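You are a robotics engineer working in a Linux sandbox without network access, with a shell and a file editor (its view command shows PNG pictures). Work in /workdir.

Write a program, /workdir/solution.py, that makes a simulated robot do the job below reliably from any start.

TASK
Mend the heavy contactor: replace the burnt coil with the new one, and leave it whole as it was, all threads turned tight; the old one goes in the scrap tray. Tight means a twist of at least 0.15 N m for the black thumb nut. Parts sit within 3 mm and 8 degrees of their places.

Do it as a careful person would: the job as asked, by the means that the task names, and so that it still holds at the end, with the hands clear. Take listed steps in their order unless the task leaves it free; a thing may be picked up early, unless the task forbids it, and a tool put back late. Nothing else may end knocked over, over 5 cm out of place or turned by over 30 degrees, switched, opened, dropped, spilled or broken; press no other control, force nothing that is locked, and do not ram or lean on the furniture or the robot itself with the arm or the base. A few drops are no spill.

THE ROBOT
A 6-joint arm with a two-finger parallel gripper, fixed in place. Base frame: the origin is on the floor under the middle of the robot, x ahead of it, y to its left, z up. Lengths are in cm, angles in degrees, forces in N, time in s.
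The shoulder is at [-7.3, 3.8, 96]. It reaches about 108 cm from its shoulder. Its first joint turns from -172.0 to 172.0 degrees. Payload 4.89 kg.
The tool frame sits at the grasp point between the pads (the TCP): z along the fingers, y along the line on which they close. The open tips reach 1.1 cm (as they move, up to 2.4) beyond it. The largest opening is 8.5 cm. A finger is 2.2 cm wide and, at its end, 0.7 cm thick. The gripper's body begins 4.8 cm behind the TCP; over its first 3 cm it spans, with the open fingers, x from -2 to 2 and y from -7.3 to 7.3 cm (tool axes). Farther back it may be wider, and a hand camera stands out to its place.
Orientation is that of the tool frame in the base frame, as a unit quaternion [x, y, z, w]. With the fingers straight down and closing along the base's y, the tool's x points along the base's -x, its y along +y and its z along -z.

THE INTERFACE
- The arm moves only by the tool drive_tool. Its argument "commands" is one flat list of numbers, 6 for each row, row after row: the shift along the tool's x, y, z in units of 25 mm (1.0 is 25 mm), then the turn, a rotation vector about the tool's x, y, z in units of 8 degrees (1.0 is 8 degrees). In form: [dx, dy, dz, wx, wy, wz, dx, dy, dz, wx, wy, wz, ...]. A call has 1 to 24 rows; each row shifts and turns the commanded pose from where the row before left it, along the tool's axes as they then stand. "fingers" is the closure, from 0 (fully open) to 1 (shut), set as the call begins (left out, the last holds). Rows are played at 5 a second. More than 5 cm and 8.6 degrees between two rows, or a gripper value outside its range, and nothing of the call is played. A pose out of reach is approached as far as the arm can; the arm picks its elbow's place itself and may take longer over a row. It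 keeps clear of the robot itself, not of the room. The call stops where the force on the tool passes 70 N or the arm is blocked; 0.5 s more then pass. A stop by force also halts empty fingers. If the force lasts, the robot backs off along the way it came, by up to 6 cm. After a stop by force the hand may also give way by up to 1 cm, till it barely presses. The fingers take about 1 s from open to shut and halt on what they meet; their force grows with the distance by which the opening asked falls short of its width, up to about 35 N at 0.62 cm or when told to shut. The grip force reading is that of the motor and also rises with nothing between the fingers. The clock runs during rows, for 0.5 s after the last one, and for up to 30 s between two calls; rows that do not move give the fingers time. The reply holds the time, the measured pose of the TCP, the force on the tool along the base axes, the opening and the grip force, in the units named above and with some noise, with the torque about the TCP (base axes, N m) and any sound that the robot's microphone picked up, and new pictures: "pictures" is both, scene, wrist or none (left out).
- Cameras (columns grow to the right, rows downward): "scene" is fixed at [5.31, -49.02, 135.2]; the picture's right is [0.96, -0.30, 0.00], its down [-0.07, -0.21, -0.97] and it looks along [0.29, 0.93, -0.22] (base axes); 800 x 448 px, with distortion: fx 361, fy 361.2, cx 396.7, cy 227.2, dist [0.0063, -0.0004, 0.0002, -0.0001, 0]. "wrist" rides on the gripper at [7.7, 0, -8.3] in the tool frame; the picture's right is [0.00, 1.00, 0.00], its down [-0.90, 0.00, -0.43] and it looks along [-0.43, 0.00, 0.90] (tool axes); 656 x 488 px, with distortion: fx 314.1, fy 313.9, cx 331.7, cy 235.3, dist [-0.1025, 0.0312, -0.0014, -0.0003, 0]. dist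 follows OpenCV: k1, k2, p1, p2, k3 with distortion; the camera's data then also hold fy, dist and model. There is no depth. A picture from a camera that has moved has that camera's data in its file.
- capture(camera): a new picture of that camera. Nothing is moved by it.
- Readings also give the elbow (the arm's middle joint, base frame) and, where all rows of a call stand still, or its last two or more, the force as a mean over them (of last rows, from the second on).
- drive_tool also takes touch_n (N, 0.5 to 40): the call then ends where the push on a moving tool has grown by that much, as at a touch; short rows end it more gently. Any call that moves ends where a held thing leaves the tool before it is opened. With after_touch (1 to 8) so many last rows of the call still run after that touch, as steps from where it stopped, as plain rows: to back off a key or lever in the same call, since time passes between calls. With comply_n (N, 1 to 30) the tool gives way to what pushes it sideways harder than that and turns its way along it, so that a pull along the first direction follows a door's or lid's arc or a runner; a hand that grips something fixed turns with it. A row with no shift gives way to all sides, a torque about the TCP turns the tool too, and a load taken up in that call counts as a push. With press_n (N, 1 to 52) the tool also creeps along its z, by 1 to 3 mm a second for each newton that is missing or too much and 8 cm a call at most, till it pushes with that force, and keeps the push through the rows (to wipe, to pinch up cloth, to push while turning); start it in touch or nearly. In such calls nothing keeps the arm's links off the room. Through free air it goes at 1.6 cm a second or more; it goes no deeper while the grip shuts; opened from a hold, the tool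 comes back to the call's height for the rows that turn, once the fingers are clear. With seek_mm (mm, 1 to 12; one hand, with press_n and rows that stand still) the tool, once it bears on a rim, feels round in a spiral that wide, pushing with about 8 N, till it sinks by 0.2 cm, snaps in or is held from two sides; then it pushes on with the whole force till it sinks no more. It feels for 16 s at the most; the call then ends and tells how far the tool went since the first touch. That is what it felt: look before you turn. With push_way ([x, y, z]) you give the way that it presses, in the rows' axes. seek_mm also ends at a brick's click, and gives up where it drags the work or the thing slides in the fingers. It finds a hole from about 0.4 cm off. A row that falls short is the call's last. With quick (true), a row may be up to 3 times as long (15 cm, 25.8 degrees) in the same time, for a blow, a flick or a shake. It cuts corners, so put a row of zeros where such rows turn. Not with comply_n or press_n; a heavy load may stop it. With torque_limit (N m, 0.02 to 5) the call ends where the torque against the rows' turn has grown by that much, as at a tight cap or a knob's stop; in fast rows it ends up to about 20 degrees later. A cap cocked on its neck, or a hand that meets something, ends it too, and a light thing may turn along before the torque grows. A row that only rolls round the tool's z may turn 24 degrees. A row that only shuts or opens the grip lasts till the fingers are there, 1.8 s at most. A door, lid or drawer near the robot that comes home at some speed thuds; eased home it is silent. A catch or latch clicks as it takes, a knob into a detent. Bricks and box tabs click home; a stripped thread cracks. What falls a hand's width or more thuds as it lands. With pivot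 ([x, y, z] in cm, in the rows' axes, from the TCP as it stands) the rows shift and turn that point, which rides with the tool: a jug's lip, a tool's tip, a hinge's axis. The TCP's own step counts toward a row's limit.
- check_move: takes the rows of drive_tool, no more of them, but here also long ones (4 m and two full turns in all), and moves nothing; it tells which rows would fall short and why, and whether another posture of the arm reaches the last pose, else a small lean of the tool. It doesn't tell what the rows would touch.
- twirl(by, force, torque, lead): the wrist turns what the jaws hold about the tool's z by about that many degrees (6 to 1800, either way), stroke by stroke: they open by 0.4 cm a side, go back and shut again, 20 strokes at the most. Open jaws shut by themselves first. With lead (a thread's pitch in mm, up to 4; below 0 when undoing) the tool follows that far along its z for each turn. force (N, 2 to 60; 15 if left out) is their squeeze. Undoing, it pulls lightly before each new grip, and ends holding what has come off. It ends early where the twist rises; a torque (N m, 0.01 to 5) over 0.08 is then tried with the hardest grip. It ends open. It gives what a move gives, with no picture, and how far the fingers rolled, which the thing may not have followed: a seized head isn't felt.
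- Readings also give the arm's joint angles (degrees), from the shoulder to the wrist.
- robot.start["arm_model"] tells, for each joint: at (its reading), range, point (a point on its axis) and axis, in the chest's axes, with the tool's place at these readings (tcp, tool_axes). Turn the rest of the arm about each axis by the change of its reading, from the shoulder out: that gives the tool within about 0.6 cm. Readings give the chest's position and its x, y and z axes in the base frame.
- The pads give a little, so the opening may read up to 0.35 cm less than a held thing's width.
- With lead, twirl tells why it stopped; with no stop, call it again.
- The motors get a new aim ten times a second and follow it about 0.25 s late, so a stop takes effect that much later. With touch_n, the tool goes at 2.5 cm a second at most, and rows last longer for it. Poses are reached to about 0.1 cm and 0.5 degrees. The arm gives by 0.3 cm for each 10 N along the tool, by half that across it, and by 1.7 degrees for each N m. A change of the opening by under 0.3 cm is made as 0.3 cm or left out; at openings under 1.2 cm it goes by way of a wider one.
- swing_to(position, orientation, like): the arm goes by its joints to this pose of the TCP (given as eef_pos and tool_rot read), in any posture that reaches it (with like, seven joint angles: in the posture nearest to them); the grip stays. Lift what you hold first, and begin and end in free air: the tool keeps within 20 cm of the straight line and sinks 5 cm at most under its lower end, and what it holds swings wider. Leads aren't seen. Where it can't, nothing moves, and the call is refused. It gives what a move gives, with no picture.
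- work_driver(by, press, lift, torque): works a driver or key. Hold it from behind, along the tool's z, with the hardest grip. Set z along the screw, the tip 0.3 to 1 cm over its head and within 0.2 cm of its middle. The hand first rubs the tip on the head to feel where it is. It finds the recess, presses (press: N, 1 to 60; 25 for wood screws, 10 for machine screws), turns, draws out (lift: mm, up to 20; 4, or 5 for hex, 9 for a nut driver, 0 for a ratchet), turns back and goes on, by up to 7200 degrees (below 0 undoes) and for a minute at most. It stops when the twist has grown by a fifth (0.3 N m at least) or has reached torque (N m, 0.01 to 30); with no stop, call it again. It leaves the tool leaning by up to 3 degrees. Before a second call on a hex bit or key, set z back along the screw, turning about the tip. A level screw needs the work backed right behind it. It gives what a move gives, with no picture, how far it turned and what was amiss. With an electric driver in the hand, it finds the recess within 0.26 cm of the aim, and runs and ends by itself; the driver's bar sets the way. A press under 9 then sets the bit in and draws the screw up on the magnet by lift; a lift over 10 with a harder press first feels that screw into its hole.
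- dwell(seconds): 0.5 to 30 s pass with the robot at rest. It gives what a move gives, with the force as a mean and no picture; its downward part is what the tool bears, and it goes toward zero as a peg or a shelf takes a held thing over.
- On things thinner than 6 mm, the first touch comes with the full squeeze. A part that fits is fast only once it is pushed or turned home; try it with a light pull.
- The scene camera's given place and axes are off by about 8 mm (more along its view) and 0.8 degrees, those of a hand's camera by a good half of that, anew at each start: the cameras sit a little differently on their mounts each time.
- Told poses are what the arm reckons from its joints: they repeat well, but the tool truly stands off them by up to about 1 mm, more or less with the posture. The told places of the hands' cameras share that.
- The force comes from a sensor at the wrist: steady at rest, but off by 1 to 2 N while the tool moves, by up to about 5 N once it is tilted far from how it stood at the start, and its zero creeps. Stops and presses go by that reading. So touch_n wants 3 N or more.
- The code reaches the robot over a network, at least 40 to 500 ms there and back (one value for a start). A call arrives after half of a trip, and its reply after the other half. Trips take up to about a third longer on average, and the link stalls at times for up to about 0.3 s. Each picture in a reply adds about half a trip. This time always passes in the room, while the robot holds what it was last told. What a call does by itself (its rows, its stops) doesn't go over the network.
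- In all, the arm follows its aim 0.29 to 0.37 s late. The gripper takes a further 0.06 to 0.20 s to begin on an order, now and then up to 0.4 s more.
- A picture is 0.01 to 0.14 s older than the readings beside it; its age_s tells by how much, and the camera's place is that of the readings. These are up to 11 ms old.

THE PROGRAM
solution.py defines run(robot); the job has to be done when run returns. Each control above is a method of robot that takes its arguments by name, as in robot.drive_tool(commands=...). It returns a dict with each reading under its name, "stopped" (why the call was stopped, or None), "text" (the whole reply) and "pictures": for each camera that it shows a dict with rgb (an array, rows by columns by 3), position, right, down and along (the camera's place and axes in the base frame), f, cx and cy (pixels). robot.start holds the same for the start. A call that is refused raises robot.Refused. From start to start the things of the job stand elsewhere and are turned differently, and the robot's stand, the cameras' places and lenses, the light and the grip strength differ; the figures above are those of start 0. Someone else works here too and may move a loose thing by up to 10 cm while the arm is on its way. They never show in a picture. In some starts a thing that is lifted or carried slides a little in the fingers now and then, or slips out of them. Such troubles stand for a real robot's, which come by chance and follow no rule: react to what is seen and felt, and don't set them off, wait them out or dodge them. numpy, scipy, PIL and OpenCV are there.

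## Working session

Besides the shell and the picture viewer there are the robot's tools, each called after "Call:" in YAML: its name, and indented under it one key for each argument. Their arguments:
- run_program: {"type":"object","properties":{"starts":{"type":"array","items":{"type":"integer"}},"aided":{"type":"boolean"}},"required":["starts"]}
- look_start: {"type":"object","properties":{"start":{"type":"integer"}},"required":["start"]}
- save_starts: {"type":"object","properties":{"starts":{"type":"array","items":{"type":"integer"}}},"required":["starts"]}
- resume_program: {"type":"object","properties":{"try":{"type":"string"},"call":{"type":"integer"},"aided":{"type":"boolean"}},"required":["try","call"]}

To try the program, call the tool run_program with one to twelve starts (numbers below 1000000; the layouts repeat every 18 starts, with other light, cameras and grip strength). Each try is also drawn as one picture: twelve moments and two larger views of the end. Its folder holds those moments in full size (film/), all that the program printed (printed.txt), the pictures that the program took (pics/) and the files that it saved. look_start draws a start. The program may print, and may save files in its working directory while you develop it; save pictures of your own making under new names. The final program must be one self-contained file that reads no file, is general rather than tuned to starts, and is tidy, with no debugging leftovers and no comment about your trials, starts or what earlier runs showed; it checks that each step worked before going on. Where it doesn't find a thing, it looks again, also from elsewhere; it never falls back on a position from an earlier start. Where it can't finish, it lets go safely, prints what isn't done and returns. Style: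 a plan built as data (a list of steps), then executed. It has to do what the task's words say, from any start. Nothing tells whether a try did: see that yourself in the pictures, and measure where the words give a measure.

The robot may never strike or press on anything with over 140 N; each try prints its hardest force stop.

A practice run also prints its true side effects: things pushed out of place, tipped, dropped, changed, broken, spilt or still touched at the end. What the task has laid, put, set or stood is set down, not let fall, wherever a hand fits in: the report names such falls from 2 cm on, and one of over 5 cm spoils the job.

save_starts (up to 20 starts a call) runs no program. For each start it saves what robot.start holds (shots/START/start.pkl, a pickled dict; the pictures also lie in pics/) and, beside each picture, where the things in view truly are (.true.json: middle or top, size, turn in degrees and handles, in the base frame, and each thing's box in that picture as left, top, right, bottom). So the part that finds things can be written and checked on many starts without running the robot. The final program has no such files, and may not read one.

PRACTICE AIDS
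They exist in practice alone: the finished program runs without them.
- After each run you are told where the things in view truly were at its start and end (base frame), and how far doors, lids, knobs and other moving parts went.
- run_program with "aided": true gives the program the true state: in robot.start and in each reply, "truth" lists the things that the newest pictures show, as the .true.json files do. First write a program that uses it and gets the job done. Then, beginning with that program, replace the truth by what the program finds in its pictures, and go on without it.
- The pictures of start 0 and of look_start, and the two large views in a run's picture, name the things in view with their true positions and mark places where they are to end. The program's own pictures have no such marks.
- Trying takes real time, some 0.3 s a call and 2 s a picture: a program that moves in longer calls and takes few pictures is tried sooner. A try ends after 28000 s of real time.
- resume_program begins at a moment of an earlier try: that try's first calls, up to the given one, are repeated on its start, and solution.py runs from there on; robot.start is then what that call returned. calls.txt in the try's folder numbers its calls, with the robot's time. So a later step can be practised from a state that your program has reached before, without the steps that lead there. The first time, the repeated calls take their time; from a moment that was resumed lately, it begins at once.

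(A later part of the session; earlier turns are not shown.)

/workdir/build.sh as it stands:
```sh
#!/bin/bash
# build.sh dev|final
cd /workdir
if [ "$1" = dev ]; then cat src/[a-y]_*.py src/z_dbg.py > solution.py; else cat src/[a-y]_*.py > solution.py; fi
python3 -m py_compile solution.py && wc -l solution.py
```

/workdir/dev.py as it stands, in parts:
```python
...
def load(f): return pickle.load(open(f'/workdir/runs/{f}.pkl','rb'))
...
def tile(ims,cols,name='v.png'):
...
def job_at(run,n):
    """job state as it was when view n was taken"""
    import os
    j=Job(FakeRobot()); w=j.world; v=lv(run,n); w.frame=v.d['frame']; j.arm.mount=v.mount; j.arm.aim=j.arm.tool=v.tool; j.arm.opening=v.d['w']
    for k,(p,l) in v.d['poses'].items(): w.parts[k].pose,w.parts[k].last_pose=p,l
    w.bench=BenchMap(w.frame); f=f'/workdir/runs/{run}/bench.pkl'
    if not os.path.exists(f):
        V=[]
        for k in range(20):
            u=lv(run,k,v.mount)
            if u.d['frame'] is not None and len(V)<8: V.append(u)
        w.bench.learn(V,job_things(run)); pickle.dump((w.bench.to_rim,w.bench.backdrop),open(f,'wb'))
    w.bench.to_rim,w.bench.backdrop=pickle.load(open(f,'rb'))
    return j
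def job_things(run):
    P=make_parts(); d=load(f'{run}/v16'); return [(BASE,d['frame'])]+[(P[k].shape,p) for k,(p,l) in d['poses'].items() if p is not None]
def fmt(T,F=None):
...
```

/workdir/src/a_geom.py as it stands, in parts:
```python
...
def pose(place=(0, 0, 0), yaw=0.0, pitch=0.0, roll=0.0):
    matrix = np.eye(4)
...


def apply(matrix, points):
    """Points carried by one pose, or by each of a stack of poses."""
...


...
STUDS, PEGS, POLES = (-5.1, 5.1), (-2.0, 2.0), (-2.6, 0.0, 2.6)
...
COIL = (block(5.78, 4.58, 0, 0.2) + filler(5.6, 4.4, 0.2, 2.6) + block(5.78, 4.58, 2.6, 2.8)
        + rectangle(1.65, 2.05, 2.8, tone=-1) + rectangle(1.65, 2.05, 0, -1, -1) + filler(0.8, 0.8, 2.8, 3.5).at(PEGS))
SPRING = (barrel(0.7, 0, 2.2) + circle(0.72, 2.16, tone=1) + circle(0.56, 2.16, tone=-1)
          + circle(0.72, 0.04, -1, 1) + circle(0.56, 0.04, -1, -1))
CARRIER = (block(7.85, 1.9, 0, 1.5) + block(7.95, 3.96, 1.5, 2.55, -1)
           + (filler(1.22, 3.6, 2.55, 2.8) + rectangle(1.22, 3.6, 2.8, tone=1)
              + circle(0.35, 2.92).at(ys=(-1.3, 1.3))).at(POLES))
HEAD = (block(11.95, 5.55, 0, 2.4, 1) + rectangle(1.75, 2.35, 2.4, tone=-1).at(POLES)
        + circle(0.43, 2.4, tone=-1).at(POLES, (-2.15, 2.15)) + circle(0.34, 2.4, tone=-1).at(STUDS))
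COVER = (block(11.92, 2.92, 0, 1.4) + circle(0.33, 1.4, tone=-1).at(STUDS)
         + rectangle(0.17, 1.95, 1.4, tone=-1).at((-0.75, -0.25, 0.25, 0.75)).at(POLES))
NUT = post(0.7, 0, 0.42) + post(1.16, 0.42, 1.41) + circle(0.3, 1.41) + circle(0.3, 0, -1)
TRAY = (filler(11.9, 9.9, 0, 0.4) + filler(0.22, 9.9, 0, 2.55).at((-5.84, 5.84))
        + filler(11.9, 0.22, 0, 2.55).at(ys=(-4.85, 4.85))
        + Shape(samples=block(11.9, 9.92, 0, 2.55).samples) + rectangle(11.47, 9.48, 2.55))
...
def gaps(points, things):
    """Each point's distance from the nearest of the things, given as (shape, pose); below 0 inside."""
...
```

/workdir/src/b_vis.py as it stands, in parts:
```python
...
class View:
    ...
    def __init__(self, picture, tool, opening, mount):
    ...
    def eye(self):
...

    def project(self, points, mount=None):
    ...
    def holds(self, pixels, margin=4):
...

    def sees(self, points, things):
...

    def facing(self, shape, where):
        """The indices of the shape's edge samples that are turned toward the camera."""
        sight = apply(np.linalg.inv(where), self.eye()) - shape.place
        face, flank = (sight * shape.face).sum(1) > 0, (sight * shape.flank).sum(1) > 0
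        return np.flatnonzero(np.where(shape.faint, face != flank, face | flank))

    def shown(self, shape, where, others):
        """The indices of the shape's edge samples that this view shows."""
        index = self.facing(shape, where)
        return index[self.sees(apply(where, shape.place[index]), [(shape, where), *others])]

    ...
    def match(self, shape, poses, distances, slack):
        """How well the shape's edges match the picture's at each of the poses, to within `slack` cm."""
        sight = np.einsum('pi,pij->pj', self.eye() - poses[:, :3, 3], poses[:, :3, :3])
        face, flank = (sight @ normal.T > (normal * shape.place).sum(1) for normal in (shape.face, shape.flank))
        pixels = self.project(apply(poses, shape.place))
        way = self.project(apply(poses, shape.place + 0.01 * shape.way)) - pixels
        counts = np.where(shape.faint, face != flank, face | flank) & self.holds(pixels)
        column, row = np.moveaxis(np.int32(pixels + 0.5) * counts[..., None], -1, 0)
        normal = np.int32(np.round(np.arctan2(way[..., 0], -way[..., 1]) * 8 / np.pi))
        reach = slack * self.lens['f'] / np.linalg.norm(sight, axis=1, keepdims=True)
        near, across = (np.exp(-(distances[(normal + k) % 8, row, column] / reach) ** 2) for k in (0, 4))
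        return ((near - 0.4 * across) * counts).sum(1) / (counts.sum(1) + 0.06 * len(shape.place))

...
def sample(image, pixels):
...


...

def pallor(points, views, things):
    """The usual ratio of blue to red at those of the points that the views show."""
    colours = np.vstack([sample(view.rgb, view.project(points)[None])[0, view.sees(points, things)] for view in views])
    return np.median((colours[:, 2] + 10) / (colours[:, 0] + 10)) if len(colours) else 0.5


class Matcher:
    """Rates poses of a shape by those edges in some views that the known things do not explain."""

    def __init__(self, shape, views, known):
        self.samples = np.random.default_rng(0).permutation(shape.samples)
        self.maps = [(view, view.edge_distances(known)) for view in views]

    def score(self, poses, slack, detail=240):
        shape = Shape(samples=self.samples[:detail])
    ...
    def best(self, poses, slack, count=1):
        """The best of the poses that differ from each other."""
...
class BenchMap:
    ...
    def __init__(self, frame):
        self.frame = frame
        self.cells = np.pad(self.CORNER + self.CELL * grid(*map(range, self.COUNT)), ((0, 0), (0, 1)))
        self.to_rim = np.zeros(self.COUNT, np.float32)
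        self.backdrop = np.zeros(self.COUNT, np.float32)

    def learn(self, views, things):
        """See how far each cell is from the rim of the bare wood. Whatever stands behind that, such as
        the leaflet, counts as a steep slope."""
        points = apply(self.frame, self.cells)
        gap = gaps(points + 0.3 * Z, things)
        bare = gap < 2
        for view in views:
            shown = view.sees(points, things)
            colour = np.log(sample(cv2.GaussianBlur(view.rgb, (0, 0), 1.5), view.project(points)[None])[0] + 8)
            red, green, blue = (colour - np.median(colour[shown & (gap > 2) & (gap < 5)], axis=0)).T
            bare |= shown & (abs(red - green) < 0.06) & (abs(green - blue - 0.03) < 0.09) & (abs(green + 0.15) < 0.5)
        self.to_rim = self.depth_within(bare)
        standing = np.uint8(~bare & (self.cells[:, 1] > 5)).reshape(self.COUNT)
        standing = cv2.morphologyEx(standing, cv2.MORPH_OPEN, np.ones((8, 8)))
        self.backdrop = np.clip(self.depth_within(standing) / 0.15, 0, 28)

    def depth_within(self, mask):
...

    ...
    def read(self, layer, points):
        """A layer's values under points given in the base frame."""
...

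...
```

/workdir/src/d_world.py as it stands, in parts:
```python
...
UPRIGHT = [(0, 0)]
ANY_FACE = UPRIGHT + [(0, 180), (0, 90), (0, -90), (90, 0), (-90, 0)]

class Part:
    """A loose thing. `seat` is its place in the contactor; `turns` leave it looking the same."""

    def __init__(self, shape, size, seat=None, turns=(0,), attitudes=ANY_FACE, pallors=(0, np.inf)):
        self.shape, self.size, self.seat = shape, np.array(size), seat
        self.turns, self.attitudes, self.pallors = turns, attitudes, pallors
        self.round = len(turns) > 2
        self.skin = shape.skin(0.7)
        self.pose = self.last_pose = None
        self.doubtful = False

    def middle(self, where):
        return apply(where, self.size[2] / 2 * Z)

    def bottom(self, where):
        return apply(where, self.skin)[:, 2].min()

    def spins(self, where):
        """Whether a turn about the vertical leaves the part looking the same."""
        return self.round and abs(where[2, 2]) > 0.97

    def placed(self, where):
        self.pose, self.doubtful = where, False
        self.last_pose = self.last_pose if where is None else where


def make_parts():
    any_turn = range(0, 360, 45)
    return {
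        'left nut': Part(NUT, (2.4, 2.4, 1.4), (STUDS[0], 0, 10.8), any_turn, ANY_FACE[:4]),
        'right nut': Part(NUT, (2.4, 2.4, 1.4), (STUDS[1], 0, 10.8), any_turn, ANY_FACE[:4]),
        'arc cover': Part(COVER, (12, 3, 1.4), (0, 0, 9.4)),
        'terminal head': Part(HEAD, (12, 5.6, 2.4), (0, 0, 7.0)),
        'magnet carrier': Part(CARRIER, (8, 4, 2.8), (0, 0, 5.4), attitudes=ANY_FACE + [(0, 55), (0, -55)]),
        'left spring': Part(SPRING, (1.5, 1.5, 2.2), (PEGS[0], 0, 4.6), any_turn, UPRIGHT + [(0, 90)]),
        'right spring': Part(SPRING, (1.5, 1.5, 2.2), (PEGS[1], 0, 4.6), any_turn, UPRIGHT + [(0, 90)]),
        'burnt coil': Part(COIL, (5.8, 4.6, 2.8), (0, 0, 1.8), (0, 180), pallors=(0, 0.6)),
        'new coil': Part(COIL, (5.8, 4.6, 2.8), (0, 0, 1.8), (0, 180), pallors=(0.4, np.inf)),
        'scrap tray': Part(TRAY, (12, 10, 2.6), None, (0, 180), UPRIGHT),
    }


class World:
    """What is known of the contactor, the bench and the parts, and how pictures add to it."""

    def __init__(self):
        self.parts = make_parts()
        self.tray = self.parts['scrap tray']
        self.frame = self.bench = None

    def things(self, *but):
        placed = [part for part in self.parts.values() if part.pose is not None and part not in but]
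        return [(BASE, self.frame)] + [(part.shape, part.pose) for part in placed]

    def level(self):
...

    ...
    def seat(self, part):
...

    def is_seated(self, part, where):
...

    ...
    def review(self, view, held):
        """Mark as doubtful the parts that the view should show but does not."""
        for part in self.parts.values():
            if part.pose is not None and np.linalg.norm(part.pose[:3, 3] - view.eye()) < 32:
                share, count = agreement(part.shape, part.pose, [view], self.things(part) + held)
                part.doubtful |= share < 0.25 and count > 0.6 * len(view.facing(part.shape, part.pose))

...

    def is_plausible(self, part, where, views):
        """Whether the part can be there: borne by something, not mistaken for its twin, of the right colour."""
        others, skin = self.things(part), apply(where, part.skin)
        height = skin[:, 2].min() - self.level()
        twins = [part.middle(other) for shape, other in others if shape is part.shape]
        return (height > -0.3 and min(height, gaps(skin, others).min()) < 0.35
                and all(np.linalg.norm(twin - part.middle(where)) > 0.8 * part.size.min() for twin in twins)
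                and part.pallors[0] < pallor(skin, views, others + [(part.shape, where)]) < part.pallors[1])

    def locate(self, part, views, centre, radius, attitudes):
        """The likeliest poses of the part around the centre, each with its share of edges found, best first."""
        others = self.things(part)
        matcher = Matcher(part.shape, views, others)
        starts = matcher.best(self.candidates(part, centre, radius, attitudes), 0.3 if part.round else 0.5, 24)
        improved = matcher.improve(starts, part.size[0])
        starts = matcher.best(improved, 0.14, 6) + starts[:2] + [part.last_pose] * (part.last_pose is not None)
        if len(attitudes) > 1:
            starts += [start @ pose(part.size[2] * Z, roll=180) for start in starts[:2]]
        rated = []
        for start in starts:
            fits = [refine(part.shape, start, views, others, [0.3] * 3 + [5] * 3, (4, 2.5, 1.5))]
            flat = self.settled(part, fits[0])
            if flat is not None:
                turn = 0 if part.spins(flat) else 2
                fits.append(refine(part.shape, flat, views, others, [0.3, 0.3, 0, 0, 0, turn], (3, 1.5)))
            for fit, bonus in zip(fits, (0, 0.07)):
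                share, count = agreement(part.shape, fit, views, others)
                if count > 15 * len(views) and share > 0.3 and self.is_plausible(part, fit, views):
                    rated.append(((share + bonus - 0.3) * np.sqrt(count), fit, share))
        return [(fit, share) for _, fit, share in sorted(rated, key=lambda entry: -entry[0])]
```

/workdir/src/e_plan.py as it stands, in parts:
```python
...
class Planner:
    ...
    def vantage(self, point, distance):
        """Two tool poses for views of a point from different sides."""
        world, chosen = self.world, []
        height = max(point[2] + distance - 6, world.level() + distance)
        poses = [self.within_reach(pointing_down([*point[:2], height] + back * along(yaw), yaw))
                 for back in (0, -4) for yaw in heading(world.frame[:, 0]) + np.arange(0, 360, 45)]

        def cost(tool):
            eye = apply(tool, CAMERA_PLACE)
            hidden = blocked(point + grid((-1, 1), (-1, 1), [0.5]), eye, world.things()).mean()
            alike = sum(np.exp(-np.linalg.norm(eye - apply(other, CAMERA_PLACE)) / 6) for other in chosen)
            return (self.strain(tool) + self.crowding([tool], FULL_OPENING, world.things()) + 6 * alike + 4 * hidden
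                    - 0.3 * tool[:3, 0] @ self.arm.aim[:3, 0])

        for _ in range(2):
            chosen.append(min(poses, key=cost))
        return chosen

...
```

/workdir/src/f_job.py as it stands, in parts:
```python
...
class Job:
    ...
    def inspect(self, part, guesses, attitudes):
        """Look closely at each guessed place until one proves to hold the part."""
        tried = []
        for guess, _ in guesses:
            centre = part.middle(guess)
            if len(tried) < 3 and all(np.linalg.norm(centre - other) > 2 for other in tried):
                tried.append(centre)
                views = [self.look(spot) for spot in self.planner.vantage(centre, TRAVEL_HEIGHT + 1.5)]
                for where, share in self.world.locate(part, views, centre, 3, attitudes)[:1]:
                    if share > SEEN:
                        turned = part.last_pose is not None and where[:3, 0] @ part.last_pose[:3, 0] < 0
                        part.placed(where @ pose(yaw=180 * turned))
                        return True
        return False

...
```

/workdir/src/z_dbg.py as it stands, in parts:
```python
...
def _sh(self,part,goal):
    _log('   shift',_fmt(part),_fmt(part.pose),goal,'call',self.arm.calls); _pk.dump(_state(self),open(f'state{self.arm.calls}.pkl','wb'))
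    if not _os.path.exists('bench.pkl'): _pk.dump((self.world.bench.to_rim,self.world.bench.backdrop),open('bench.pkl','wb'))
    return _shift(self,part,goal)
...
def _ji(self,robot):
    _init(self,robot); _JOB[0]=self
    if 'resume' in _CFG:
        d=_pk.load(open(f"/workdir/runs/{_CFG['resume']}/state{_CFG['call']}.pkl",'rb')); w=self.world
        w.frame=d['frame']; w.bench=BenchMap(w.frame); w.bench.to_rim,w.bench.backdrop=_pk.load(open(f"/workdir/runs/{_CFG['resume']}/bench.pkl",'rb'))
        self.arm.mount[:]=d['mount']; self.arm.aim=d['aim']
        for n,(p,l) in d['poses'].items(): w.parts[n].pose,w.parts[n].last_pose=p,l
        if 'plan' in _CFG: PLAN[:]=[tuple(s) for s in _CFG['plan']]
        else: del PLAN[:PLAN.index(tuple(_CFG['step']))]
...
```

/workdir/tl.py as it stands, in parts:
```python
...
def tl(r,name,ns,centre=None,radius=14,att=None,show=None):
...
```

```bash
cd /workdir && python3 - <<'E'
s=open('src/b_vis.py').read()
a=s.index('def pallor'); b=s.index('class Matcher')
s=s[:a]+s[b:]
s=s.replace('''    def facing(self, shape, where):''','''    def colours(self, points):
        """The logarithms of red, green and blue at the points."""
        return np.log(sample(cv2.GaussianBlur(self.rgb, (0, 0), 1.2), self.project(points)[None])[0] + 8)

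    def facing(self, shape, where):''')
s=s.replace('''        self.backdrop = np.zeros(self.COUNT, np.float32)

''','''        self.backdrop = np.zeros(self.COUNT, np.float32)
        self.wood = None

''')
old=s[s.index("        bare = gap < 2\n"):s.index("        self.to_rim = self.depth_within(bare)")]
new='''        bare, woods = gap < 2, []
        for view in views:
            shown, colours = view.sees(points, things), view.colours(points)
            woods.append(np.median(colours[shown & (gap > 2) & (gap < 5)], axis=0))
            red, green, blue = (colours - woods[-1]).T
            bare |= shown & (abs(red - green) < 0.06) & (abs(green - blue - 0.03) < 0.09) & (abs(green + 0.15) < 0.5)
        self.wood = np.median(woods, axis=0)
'''
s=s.replace(old,new)
open('src/b_vis.py','w').write(s)

s=open('src/d_world.py').read()
s=s.replace('''

class Part:''','''
# Colours, as ranges of shade and of blueness; both are logarithms of ratios to the bench's wood.
BLACK, BROWN, PALE, SHINY = [(-9, -0.7), (-1.1, 9)], [(-9, -1.1), (-9, -0.3)], [(-2.2, 9), (-0.3, 9)], [(-9, 9)] * 2


class Part:''',1)
a=s.index("    def __init__(self, shape, size, seat=None"); b=s.index("        self.round = len(turns)")
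s=s[:a]+'''    def __init__(self, shape, size, colour, seat=None, turns=(0,), attitudes=ANY_FACE):
        self.shape, self.size, self.colour, self.seat = shape, np.array(size), np.array(colour), seat
        self.turns, self.attitudes = turns, attitudes
'''+s[b:]
a=s.index("        'left nut': Part("); b=s.index("    }\n\n\nclass World")
s=s[:a]+'''        'left nut': Part(NUT, (2.4, 2.4, 1.4), BLACK, (STUDS[0], 0, 10.8), any_turn, ANY_FACE[:4]),
        'right nut': Part(NUT, (2.4, 2.4, 1.4), BLACK, (STUDS[1], 0, 10.8), any_turn, ANY_FACE[:4]),
        'arc cover': Part(COVER, (12, 3, 1.4), PALE, (0, 0, 9.4)),
        'terminal head': Part(HEAD, (12, 5.6, 2.4), PALE, (0, 0, 7.0)),
        'magnet carrier': Part(CARRIER, (8, 4, 2.8), BLACK, (0, 0, 5.4), attitudes=ANY_FACE + [(0, 55), (0, -55)]),
        'left spring': Part(SPRING, (1.5, 1.5, 2.2), SHINY, (PEGS[0], 0, 4.6), any_turn, UPRIGHT + [(0, 90)]),
        'right spring': Part(SPRING, (1.5, 1.5, 2.2), SHINY, (PEGS[1], 0, 4.6), any_turn, UPRIGHT + [(0, 90)]),
        'burnt coil': Part(COIL, (5.8, 4.6, 2.8), BROWN, (0, 0, 1.8), (0, 180)),
        'new coil': Part(COIL, (5.8, 4.6, 2.8), PALE, (0, 0, 1.8), (0, 180)),
        'scrap tray': Part(TRAY, (12, 10, 2.6), BROWN, None, (0, 180), UPRIGHT),
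'''+s[b:]
a=s.index("    def is_plausible"); b=s.index("    def locate")
s=s[:a]+'''    def has_its_colour(self, part, where, views):
        skin, things = apply(where, part.skin), self.things(part) + [(part.shape, where)]
        colours = np.vstack([view.colours(skin)[view.sees(skin, things)] for view in views]) - self.bench.wood
        if len(colours) < 5:
            return False
        colour = np.array([np.percentile(colours[:, 1], 25), np.median(colours[:, 2] - colours[:, 0])])
        return (part.colour[:, 0] < colour).all() and (colour < part.colour[:, 1]).all()

    def is_plausible(self, part, where):
        """Whether the part can be there: borne by something, and not mistaken for its twin."""
        others, skin = self.things(part), apply(where, part.skin)
        height = skin[:, 2].min() - self.level()
        twins = [part.middle(other) for shape, other in others if shape is part.shape]
        return (height > -0.3 and min(height, gaps(skin, others).min()) < 0.35
                and all(np.linalg.norm(twin - part.middle(where)) > 0.8 * part.size.min() for twin in twins))

'''+s[b:]
s=s.replace("def locate(self, part, views, centre, radius, attitudes):","def locate(self, part, views, centre, radius, attitudes, hints=()):")
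s=s.replace('''        starts = matcher.best(improved, 0.14, 6) + starts[:2] + [part.last_pose] * (part.last_pose is not None)
        if len(attitudes) > 1:
            starts += [start @ pose(part.size[2] * Z, roll=180) for start in starts[:2]]
''','''        starts = matcher.best(improved, 0.14, 6) + starts[:2] + list(hints)
        if len(attitudes) > 1:
            starts += [start @ pose(part.size[2] * Z, roll=180) for start in starts[:2] + list(hints)]
        if part.last_pose is not None:
            starts += [part.last_pose, self.seat(part)] if part.seat else [part.last_pose]
''')
s=s.replace('''                if count > 15 * len(views) and share > 0.3 and self.is_plausible(part, fit, views):
                    rated.append(((share + bonus - 0.3) * np.sqrt(count), fit, share))
''','''                share += bonus * (1 + self.is_seated(part, fit))
                if (count > 15 * len(views) and share > 0.3 and self.is_plausible(part, fit)
                        and self.has_its_colour(part, fit, views)):
                    rated.append(((share - 0.3) * np.sqrt(count), fit, share))
''')
open('src/d_world.py','w').write(s)
s=open('src/f_job.py').read()
s=s.replace("self.world.locate(part, views, centre, 3, attitudes)[:1]","self.world.locate(part, views, centre, 3, attitudes, [guess])[:1]")
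open('src/f_job.py','w').write(s)
s=open('src/z_dbg.py').read()
s=s.replace("(self.world.bench.to_rim,self.world.bench.backdrop)","(self.world.bench.to_rim,self.world.bench.backdrop,self.world.bench.wood)").replace("w.bench.to_rim,w.bench.backdrop=_pk","w.bench.to_rim,w.bench.backdrop,w.bench.wood=_pk")
open('src/z_dbg.py','w').write(s)
s=open('dev.py').read()
s=s.replace("pickle.dump((w.bench.to_rim,w.bench.backdrop)","pickle.dump((w.bench.to_rim,w.bench.backdrop,w.bench.wood)").replace("w.bench.to_rim,w.bench.backdrop=pickle","w.bench.to_rim,w.bench.backdrop,w.bench.wood=pickle")
s=s.replace("d=load(f'{run}/v16')","d=load(f'{run}/v16')")
open('dev.py','w').write(s)
E
rm runs/01[012]_*/bench.pkl
cat > t20.py <<'E'
from tl import *
r='012_start200'
tl(r,'magnet carrier',(26,27)); tl(r,'magnet carrier',(28,29),(0,0,6),3); tl(r,'magnet carrier',(42,43),(-20,11,0),3)
tl('011_start101','new coil',(46,47)); tl('011_start103','right nut',(77,78)); tl('011_start103','right nut',(73,74),(-11.5,3.6,0),3)
tl('011_start107','magnet carrier',(50,51),(-11,-10,0),3)
E
python3 t20.py
```

```text
012_start200 magnet carrier (26, 27) 6.7s <0.01 0.01 5.40 y-0.5 t0.0>0.69 <0.01 0.01 5.40 y-0.5 t0.0>0.69 <0.02 -0.05 5.50 y-0.4 t0.9>0.58
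012_start200 magnet carrier (28, 29) 3.3s <0.04 -0.03 5.40 y-0.3 t0.0>0.77 <0.02 -0.06 5.46 y-0.4 t0.6>0.65 <-0.36 -2.16 12.12 y-2.3 t37.6>0.36
012_start200 magnet carrier (42, 43) 2.2s <-18.68 10.59 1.48 y91.2 t65.5>0.54 <-18.91 8.73 0.98 y90.0 t65.4>0.53
011_start101 new coil (46, 47) 6.1s <-4.68 -14.23 0.00 y101.2 t0.0>0.87 <-4.68 -14.23 0.00 y101.2 t0.0>0.87 <-4.68 -14.23 0.00 y101.2 t0.0>0.87
011_start103 right nut (77, 78) 5.7s <7.83 -4.47 2.91 y148.6 t92.7>0.63 <8.20 -5.25 1.56 y135.9 t90.0>0.57 <8.13 -5.48 1.25 y137.8 t79.8>0.31
011_start103 right nut (73, 74) 2.7s <-11.52 3.61 1.41 y52.1 t180.0>0.78 <-11.52 3.61 1.41 y32.2 t180.0>0.78 <-11.53 3.61 1.43 y52.1 t179.7>0.72
011_start107 magnet carrier (50, 51) 3.4s <-11.18 -10.12 0.00 y2.8 t0.0>0.94 <-11.18 -10.12 0.00 y-177.2 t0.0>0.94 <-11.18 -10.12 0.00 y-177.2 t0.0>0.94
```

```bash
cd /workdir && cat > t21.py <<'E'
from tl import *
S=[]
tl('012_start200','magnet carrier',(42,43),(-20,11,0),3,show=S); tl('011_start103','right nut',(77,78),show=S)
tile(S,4)
E
python3 t21.py
```

```text
012_start200 magnet carrier (42, 43) 2.3s <-18.68 10.59 1.48 y91.2 t65.5>0.54 <-18.91 8.73 0.98 y90.0 t65.4>0.53
011_start103 right nut (77, 78) 5.0s <7.83 -4.47 2.91 y148.6 t92.7>0.63 <8.20 -5.25 1.56 y135.9 t90.0>0.57 <8.13 -5.48 1.25 y137.8 t79.8>0.31
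```

View /workdir/v.png

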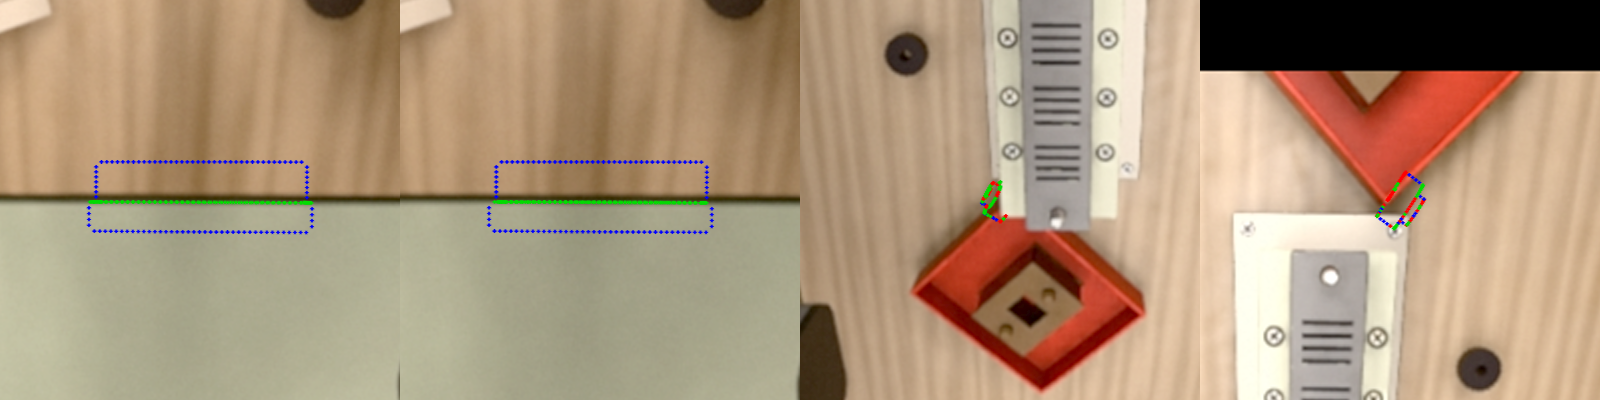

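```bash
cd /workdir && python3 - <<'E'
s=open('src/b_vis.py').read()
old=s[s.index("    def facing(self"):s.index("    def shown(self")]
new='''    def facing(self, shape, poses):
        """Which of the shape's edge samples are turned toward the camera, at a pose or at each of several."""
        sight = np.einsum('...i,...ij->...j', self.eye() - poses[..., :3, 3], poses[..., :3, :3])
        face, flank = (sight @ normal.T - (normal * shape.place).sum(1) for normal in (shape.face, shape.flank))
        grazing = 0.15 * np.linalg.norm(sight, axis=-1, keepdims=True)
        return np.where(shape.faint, face * flank < 0, np.maximum(face, flank) > grazing)

'''
s=s.replace(old,new)
s=s.replace("        index = self.facing(shape, where)\n","        index = np.flatnonzero(self.facing(shape, where))\n")
s=s.replace('''        sight = np.einsum('pi,pij->pj', self.eye() - poses[:, :3, 3], poses[:, :3, :3])
        face, flank = (sight @ normal.T > (normal * shape.place).sum(1) for normal in (shape.face, shape.flank))
''','')
s=s.replace("counts = np.where(shape.faint, face != flank, face | flank) & self.holds(pixels)","counts = self.facing(shape, poses) & self.holds(pixels)")
s=s.replace("reach = slack * self.lens['f'] / np.linalg.norm(sight, axis=1, keepdims=True)","reach = slack * self.lens['f'] / np.linalg.norm(self.eye() - poses[:, :3, 3], axis=1, keepdims=True)")
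open('src/b_vis.py','w').write(s)
s=open('src/d_world.py').read()
s=s.replace("0.6 * len(view.facing(part.shape, part.pose))","0.6 * view.facing(part.shape, part.pose).sum()")
open('src/d_world.py','w').write(s)
s=open('src/e_plan.py').read()
s=s.replace('''        for _ in range(2):
            chosen.append(min(poses, key=cost))
''','''        for _ in range(2):
            chosen.append(poses.pop(np.argmin([cost(tool) for tool in poses])))
''').replace("+ 6 * alike +","+ 9 * alike +")
open('src/e_plan.py','w').write(s)
E
python3 t20.py; ./build.sh dev; echo '{"drop":0.3,"each":1,"above":1.5}' > cfg.json
```

```text
012_start200 magnet carrier (26, 27) 7.5s <0.01 0.01 5.40 y-0.4 t0.0>0.72 <0.01 0.01 5.40 y-0.4 t0.0>0.72 <-0.00 -0.05 5.50 y-0.3 t0.9>0.60
012_start200 magnet carrier (28, 29) 3.7s <0.04 -0.03 5.40 y-0.3 t0.0>0.77 <0.03 -0.06 5.46 y-0.3 t0.6>0.64 <-0.08 0.20 9.26 y-179.3 t176.5>0.36
012_start200 magnet carrier (42, 43) 2.4s <-21.02 9.29 2.94 y-89.9 t114.0>0.45
011_start101 new coil (46, 47) 6.1s <-4.68 -14.23 0.00 y101.2 t0.0>0.92 <-4.68 -14.23 0.00 y101.2 t0.0>0.92 <-4.68 -14.23 0.00 y101.2 t0.0>0.92
011_start103 right nut (77, 78) 6.2s <7.72 -4.39 3.01 y145.9 t95.9>0.60 <13.26 0.79 2.19 y-136.2 t106.6>0.57 <13.42 1.01 2.22 y42.9 t103.8>0.56
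011_start103 right nut (73, 74) 3.4s <-11.52 3.61 1.41 y52.1 t180.0>0.78 <-11.52 3.61 1.41 y32.2 t180.0>0.78 <-11.53 3.61 1.43 y52.1 t179.7>0.72
011_start107 magnet carrier (50, 51) 4.5s <-11.18 -10.12 0.00 y-177.2 t0.0>0.95 <-11.18 -10.12 0.00 y-177.2 t0.0>0.95 <-11.18 -10.12 0.00 y2.8 t0.0>0.95
1530 solution.py
```

Call:
run_program:
  starts: [204,205,206,207,208,209,210,211]
  aided: true

```text
start 204: the program ran to its end; ended at 914 s after 119 calls; force stops 0; side effects: hc head on the floor; picture: runs/013_start204/film.png
truly, at the start (base frame, cm): new coil middle [54.0, 71.4, 75.7], turned 73.0 degrees; terminal head middle [46.0, 65.8, 82.2], turned -45.0 degrees; arc cover middle [46.0, 65.8, 84.1], turned -45.0 degrees; black thumb nut middle [42.4, 69.4, 85.5], turned -45.0 degrees; black thumb nut middle [49.6, 62.2, 85.5], turned -45.0 degrees; burnt coil middle [46.0, 65.8, 77.5], turned -45.0 degrees; scrap tray top [54.1, 48.4, 74.4], turned 135.0 degrees
truly, at the end (base frame, cm): new coil middle [54.0, 71.4, 75.7], turned 73.0 degrees; magnet carrier middle [45.9, 65.7, 80.8], turned -45.0 degrees; arc cover middle [60.0, 55.9, 74.7], turned -45.0 degrees; black thumb nut middle [37.5, 74.3, 74.7], turned 134.0 degrees; black thumb nut middle [57.9, 65.0, 74.7], turned 161.0 degrees; burnt coil middle [46.0, 65.8, 77.5], turned -45.0 degrees; scrap tray top [54.1, 48.4, 74.4], turned 135.0 degrees; red lead middle [74.7, 30.5, 74.3]; red plug middle [82.1, 41.2, 74.6], turned -45.0 degrees; red plug middle [85.5, 37.8, 74.6], turned -45.0 degrees; grey plug middle [78.3, 45.0, 74.6], turned -45.0 degrees; brown plug middle [89.3, 34.0, 74.6], turned -45.0 degrees; grey lead middle [67.5, 37.7, 74.3]; brown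 lead middle [81.9, 23.3, 74.3]; grey plug middle [74.9, 48.4, 74.6], turned -45.0 degrees; brown plug middle [92.7, 30.6, 74.6], turned -45.0 degrees
Stopped at "take_out terminal head": the part is nowhere to be seen.
Not done: take_out terminal head; take_out magnet carrier; take_out left spring; take_out right spring; scrap burnt coil; fit new coil; fit right spring; fit left spring; fit magnet carrier; fit terminal head; fit arc cover; fit right nut; tighten right nut; fit left nut; tighten left nut; check contactor

start 205: the program ran to its end; ended at 1264 s after 229 calls; force stops 0; side effects: none; picture: runs/013_start205/film.png
truly, at the start (base frame, cm): new coil middle [73.9, -20.0, 75.7], turned 52.0 degrees; terminal head middle [64.0, -11.0, 82.2], turned -90.0 degrees; arc cover middle [64.0, -11.0, 84.1], turned -90.0 degrees; black thumb nut middle [64.0, -5.9, 85.5], turned -90.0 degrees; black thumb nut middle [64.0, -16.1, 85.5], turned -90.0 degrees; burnt coil middle [64.0, -11.0, 77.5], turned -90.0 degrees; scrap tray top [57.5, -29.0, 74.4], turned 90.0 degrees; scrap tray middle [57.5, -29.0, 75.3], turned -90.0 degrees
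truly, at the end (base frame, cm): new coil middle [76.0, -38.1, 75.7], turned 90.0 degrees; magnet carrier middle [68.1, -27.9, 75.4], turned -90.0 degrees; terminal head middle [76.9, -5.9, 75.2], turned -69.0 degrees; arc cover middle [53.1, -11.1, 74.7], turned -90.0 degrees; black thumb nut middle [56.0, 0.0, 74.7], turned -91.0 degrees; black thumb nut middle [74.0, -28.1, 74.7], turned -91.0 degrees; burnt coil middle [58.0, -28.8, 76.1], turned -88.0 degrees; scrap tray top [58.1, -28.9, 74.4], turned 92.0 degrees; grey plug middle [72.2, -43.7, 74.6], turned -90.0 degrees; grey plug middle [72.2, -48.5, 74.6], turned -90.0 degrees; red plug middle [72.2, -53.9, 74.6], turned -90.0 degrees; grey lead middle [59.4, -46.1, 74.3]; red plug middle [72.2, -58.7, 74.6], turned -90.0 degrees; scrap tray middle [58.1, -28.9, 75.3], turned -88.0 degrees; red lead middle [59.4, -56.3, 74.3]; brown plug middle [72.2, -64.1, 74.6], turned -90.0 degrees
Stopped at "fit new coil": the arm cannot get to where it should.
Not done: fit new coil; fit right spring; fit left spring; fit magnet carrier; fit terminal head; fit arc cover; fit right nut; tighten right nut; fit left nut; tighten left nut; check contactor

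start 206: the program ran to its end; ended at 817 s after 119 calls; force stops 0; side effects: hc burnt was dropped, not set down; picture: runs/013_start206/film.png
truly, at the start (base frame, cm): new coil middle [41.8, -77.9, 75.7], turned 86.0 degrees; terminal head middle [44.5, -60.1, 82.2], turned -135.0 degrees; arc cover middle [44.5, -60.1, 84.1], turned -135.0 degrees; black thumb nut middle [48.1, -56.5, 85.5], turned -135.0 degrees; black thumb nut middle [40.9, -63.7, 85.5], turned -135.0 degrees; burnt coil middle [44.5, -60.1, 77.5], turned -135.0 degrees; scrap tray top [28.7, -72.7, 74.4], turned 134.0 degrees
truly, at the end (base frame, cm): new coil middle [41.8, -77.9, 75.7], turned 86.0 degrees; return spring middle [56.6, -55.1, 75.1], turned -90.0 degrees; return spring middle [39.6, -70.7, 75.1], turned -135.0 degrees; magnet carrier middle [46.7, -43.9, 75.4], turned -135.0 degrees; terminal head middle [54.5, -65.8, 75.2], turned -135.0 degrees; arc cover middle [37.1, -49.1, 74.7], turned 172.0 degrees; black thumb nut middle [53.1, -51.6, 74.7], turned 44.0 degrees; black thumb nut middle [31.1, -62.3, 74.7], turned 45.0 degrees; burnt coil middle [35.1, -55.8, 75.7], turned 164.0 degrees; scrap tray top [28.7, -72.7, 74.4], turned 134.0 degrees; grey lead middle [16.4, -81.7, 74.3]; grey plug middle [27.2, -89.0, 74.6], turned -135.0 degrees; grey plug middle [23.8, -92.4, 74.6], turned -135.0 degrees; scrap tray middle [28.7, -72.7, 75.3], turned -46.0 degrees; red plug middle [20.0, -96.2, 74.6], turned -135.0 degrees; red lead middle [9.3, -88.9, 74.3]
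Stopped at "scrap burnt coil": the part is nowhere to be seen.
Not done: scrap burnt coil; fit new coil; fit right spring; fit left spring; fit magnet carrier; fit terminal head; fit arc cover; fit right nut; tighten right nut; fit left nut; tighten left nut; check contactor

start 207: the program ran to its end; ended at 978 s after 151 calls; force stops 0; side effects: scrap tray was pushed out of place; picture: runs/013_start207/film.png
truly, at the start (base frame, cm): new coil middle [80.2, -19.1, 75.7], turned 117.0 degrees; terminal head middle [69.0, -16.0, 82.2], turned -90.0 degrees; arc cover middle [69.0, -16.0, 84.1], turned -90.0 degrees; black thumb nut middle [69.0, -10.9, 85.5], turned -90.0 degrees; black thumb nut middle [69.0, -21.1, 85.5], turned -90.0 degrees; burnt coil middle [69.0, -16.0, 77.5], turned -90.0 degrees; scrap tray top [62.5, -34.0, 74.4], turned 90.0 degrees; grey lead middle [64.4, -51.1, 74.3]; red lead middle [64.4, -61.3, 74.3]; scrap tray middle [62.5, -34.0, 75.3], turned -90.0 degrees; brown lead middle [64.4, -71.5, 74.3]
truly, at the end (base frame, cm): new coil middle [80.2, -19.1, 75.7], turned 117.0 degrees; return spring middle [69.0, -14.0, 79.7], turned -90.0 degrees; return spring middle [69.0, -18.0, 79.7], turned -90.0 degrees; magnet carrier middle [69.9, -38.9, 75.4], turned -90.0 degrees; terminal head middle [58.1, -16.0, 75.2], turned -90.0 degrees; arc cover middle [78.0, -7.0, 74.7], turned -90.0 degrees; black thumb nut middle [61.1, -5.0, 74.7], turned -91.0 degrees; black thumb nut middle [79.1, -27.0, 74.7], turned -115.0 degrees; burnt coil middle [69.0, -16.0, 77.5], turned -90.0 degrees; scrap tray top [54.7, -33.2, 74.4], turned 50.0 degrees; grey plug middle [77.2, -48.7, 74.6], turned -90.0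 degrees; grey lead middle [64.4, -51.1, 74.3]; grey plug middle [77.2, -53.5, 74.6], turned -90.0 degrees; red plug middle [77.2, -58.9, 74.6], turned -90.0 degrees; scrap tray middle [54.7, -33.2, 75.3], turned -130.0 degrees; red lead middle [64.4, -61.3, 74.3]
Stopped at "take_out left spring": the arm cannot get to where it should.
Not done: take_out left spring; take_out right spring; scrap burnt coil; fit new coil; fit right spring; fit left spring; fit magnet carrier; fit terminal head; fit arc cover; fit right nut; tighten right nut; fit left nut; tighten left nut; check contactor

start 208: the program ran to its end; ended at 1214 s after 190 calls; force stops 0; side effects: none; picture: runs/013_start208/film.png
truly, at the start (base frame, cm): new coil middle [75.7, -50.0, 75.7], turned -111.0 degrees; terminal head middle [58.7, -53.0, 82.2], turned -135.0 degrees; arc cover middle [58.7, -53.0, 84.1], turned -135.0 degrees; black thumb nut middle [62.3, -49.4, 85.5], turned -135.0 degrees; black thumb nut middle [55.1, -56.6, 85.5], turned -135.0 degrees; burnt coil middle [58.7, -53.0, 77.5], turned -135.0 degrees; scrap tray top [46.4, -68.6, 74.4], turned -46.0 degrees; scrap tray middle [46.4, -68.6, 75.3], turned 134.0 degrees
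truly, at the end (base frame, cm): new coil middle [58.7, -53.1, 77.5], turned -135.0 degrees; terminal head middle [58.7, -53.0, 82.2], turned -135.0 degrees; arc cover middle [58.7, -53.0, 84.1], turned -135.0 degrees; black thumb nut middle [62.3, -49.4, 85.5], turned 43.0 degrees; black thumb nut middle [55.1, -56.6, 85.5], turned 42.0 degrees; burnt coil middle [46.3, -68.6, 76.1], turned -136.0 degrees; scrap tray top [46.4, -68.6, 74.4], turned -46.0 degrees; scrap tray middle [46.4, -68.6, 75.3], turned 134.0 degrees; contactor leaflet middle [74.5, -80.4, 87.3], turned -150.0 degrees; switch cam middle [98.9, -35.2, 74.6], turned -135.0 degrees
The coil is replaced and the contactor is whole and tight again.

start 209: the program ran to its end; ended at 1222 s after 230 calls; force stops 0; side effects: hc burnt was dropped, not set down; picture: runs/013_start209/film.png
truly, at the start (base frame, cm): new coil middle [17.9, 54.0, 75.7], turned -56.0 degrees; terminal head middle [21.0, 64.0, 82.2], turned 0.0 degrees; arc cover middle [21.0, 64.0, 84.1], turned 0.0 degrees; black thumb nut middle [15.9, 64.0, 85.5], turned 0.0 degrees; black thumb nut middle [26.1, 64.0, 85.5], turned 0.0 degrees; burnt coil middle [21.0, 64.0, 77.5], turned 0.0 degrees; scrap tray top [33.8, 74.0, 74.4], turned 26.0 degrees
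truly, at the end (base frame, cm): new coil middle [17.9, 54.0, 75.7], turned -56.0 degrees; return spring middle [10.3, 57.9, 75.1], turned 0.0 degrees; magnet carrier middle [36.0, 62.0, 75.4], turned -1.0 degrees; terminal head middle [16.8, 75.2, 75.2], turned 1.0 degrees; arc cover middle [31.0, 55.0, 74.7], turned 0.0 degrees; black thumb nut middle [8.0, 53.1, 74.7], turned -5.0 degrees; black thumb nut middle [41.1, 56.1, 74.7], turned 0.0 degrees; burnt coil middle [48.3, 73.1, 75.7], turned -86.0 degrees; scrap tray top [33.8, 74.0, 74.4], turned 26.0 degrees; grey lead middle [56.1, 59.4, 74.3]; grey plug middle [53.7, 72.2, 74.6], turned 0.0 degrees; grey plug middle [58.5, 72.2, 74.6], turned 0.0 degrees; red plug middle [63.9, 72.2, 74.6], turned 0.0 degrees; red lead middle [66.3, 59.4, 74.3]; red plug middle [68.7, 72.2, 74.6], turned 0.0 degrees; scrap tray middle [33.8, 74.0, 75.3], turned -154.0 degrees
Stopped at "scrap burnt coil": the part is nowhere to be seen.
Not done: scrap burnt coil; fit new coil; fit right spring; fit left spring; fit magnet carrier; fit terminal head; fit arc cover; fit right nut; tighten right nut; fit left nut; tighten left nut; check contactor

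start 210: the program ran to its end; ended at 1520 s after 235 calls; force stops 0; side effects: none; picture: runs/013_start210/film.png
truly, at the start (base frame, cm): new coil middle [64.8, 40.4, 75.7], turned -75.0 degrees; terminal head middle [38.9, 51.6, 82.2], turned -45.0 degrees; arc cover middle [38.9, 51.6, 84.1], turned -45.0 degrees; black thumb nut middle [35.3, 55.2, 85.5], turned -45.0 degrees; black thumb nut middle [42.5, 48.0, 85.5], turned -45.0 degrees; burnt coil middle [38.9, 51.6, 77.5], turned -45.0 degrees; scrap tray top [47.0, 34.3, 74.4], turned 135.0 degrees
truly, at the end (base frame, cm): new coil middle [38.9, 51.7, 77.5], turned -45.0 degrees; terminal head middle [38.9, 51.7, 82.2], turned -45.0 degrees; arc cover middle [38.9, 51.6, 84.1], turned -45.0 degrees; black thumb nut middle [35.3, 55.2, 85.5], turned -41.0 degrees; black thumb nut middle [42.5, 48.0, 85.5], turned -73.0 degrees; burnt coil middle [47.0, 34.4, 76.1], turned -45.0 degrees; scrap tray top [47.0, 34.3, 74.4], turned 135.0 degrees; scrap tray middle [47.0, 34.3, 75.3], turned -45.0 degrees; contactor leaflet middle [68.1, 66.0, 87.3], turned -49.0 degrees; switch cam middle [21.1, 91.8, 74.6], turned -45.0 degrees
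The coil is replaced and the contactor is whole and tight again.

start 211: the program ran to its end; ended at 1980 s after 389 calls; force stops 0; side effects: scrap tray was pushed out of place; soak red lead a was pushed out of place; picture: runs/013_start211/film.png
truly, at the start (base frame, cm): new coil middle [47.5, 67.9, 75.7], turned 32.0 degrees; terminal head middle [31.8, 65.8, 82.2], turned -45.0 degrees; arc cover middle [31.8, 65.8, 84.1], turned -45.0 degrees; black thumb nut middle [28.2, 69.4, 85.5], turned -45.0 degrees; black thumb nut middle [35.4, 62.2, 85.5], turned -45.0 degrees; burnt coil middle [31.8, 65.8, 77.5], turned -45.0 degrees; scrap tray top [41.4, 52.8, 74.4], turned 180.0 degrees
truly, at the end (base frame, cm): new coil middle [31.9, 65.8, 77.5], turned -45.0 degrees; magnet carrier middle [15.6, 68.0, 75.4], turned -45.0 degrees; terminal head middle [22.8, 58.7, 75.2], turned -44.0 degrees; arc cover middle [37.5, 75.7, 74.7], turned -45.0 degrees; black thumb nut middle [43.8, 62.3, 74.7], turned 134.0 degrees; burnt coil middle [47.0, 52.0, 76.1], turned 76.0 degrees; scrap tray top [47.1, 52.1, 74.4], turned 166.0 degrees; red plug middle [60.6, 58.9, 74.6], turned -25.0 degrees; grey plug middle [60.7, 48.4, 74.6], turned -45.0 degrees; grey plug middle [64.1, 45.0, 74.6], turned -45.0 degrees; scrap tray middle [47.1, 52.1, 75.3], turned -14.0 degrees; red lead middle [56.4, 42.7, 74.4]; grey lead middle [53.4, 37.7, 74.3]; red plug middle [71.8, 37.8, 74.6], turned -89.0 degrees; brown plug middle [75.2, 34.0, 74.6], turned -45.0 degrees; contactor leaflet middle [57.8, 87.1, 87.3], turned -48.0 degrees
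Stopped at "fit right spring": the part would not get to its place.
Not done: fit right spring; fit left spring; fit magnet carrier; fit terminal head; fit arc cover; fit right nut; tighten right nut; fit left nut; tighten left nut; check contactor
```

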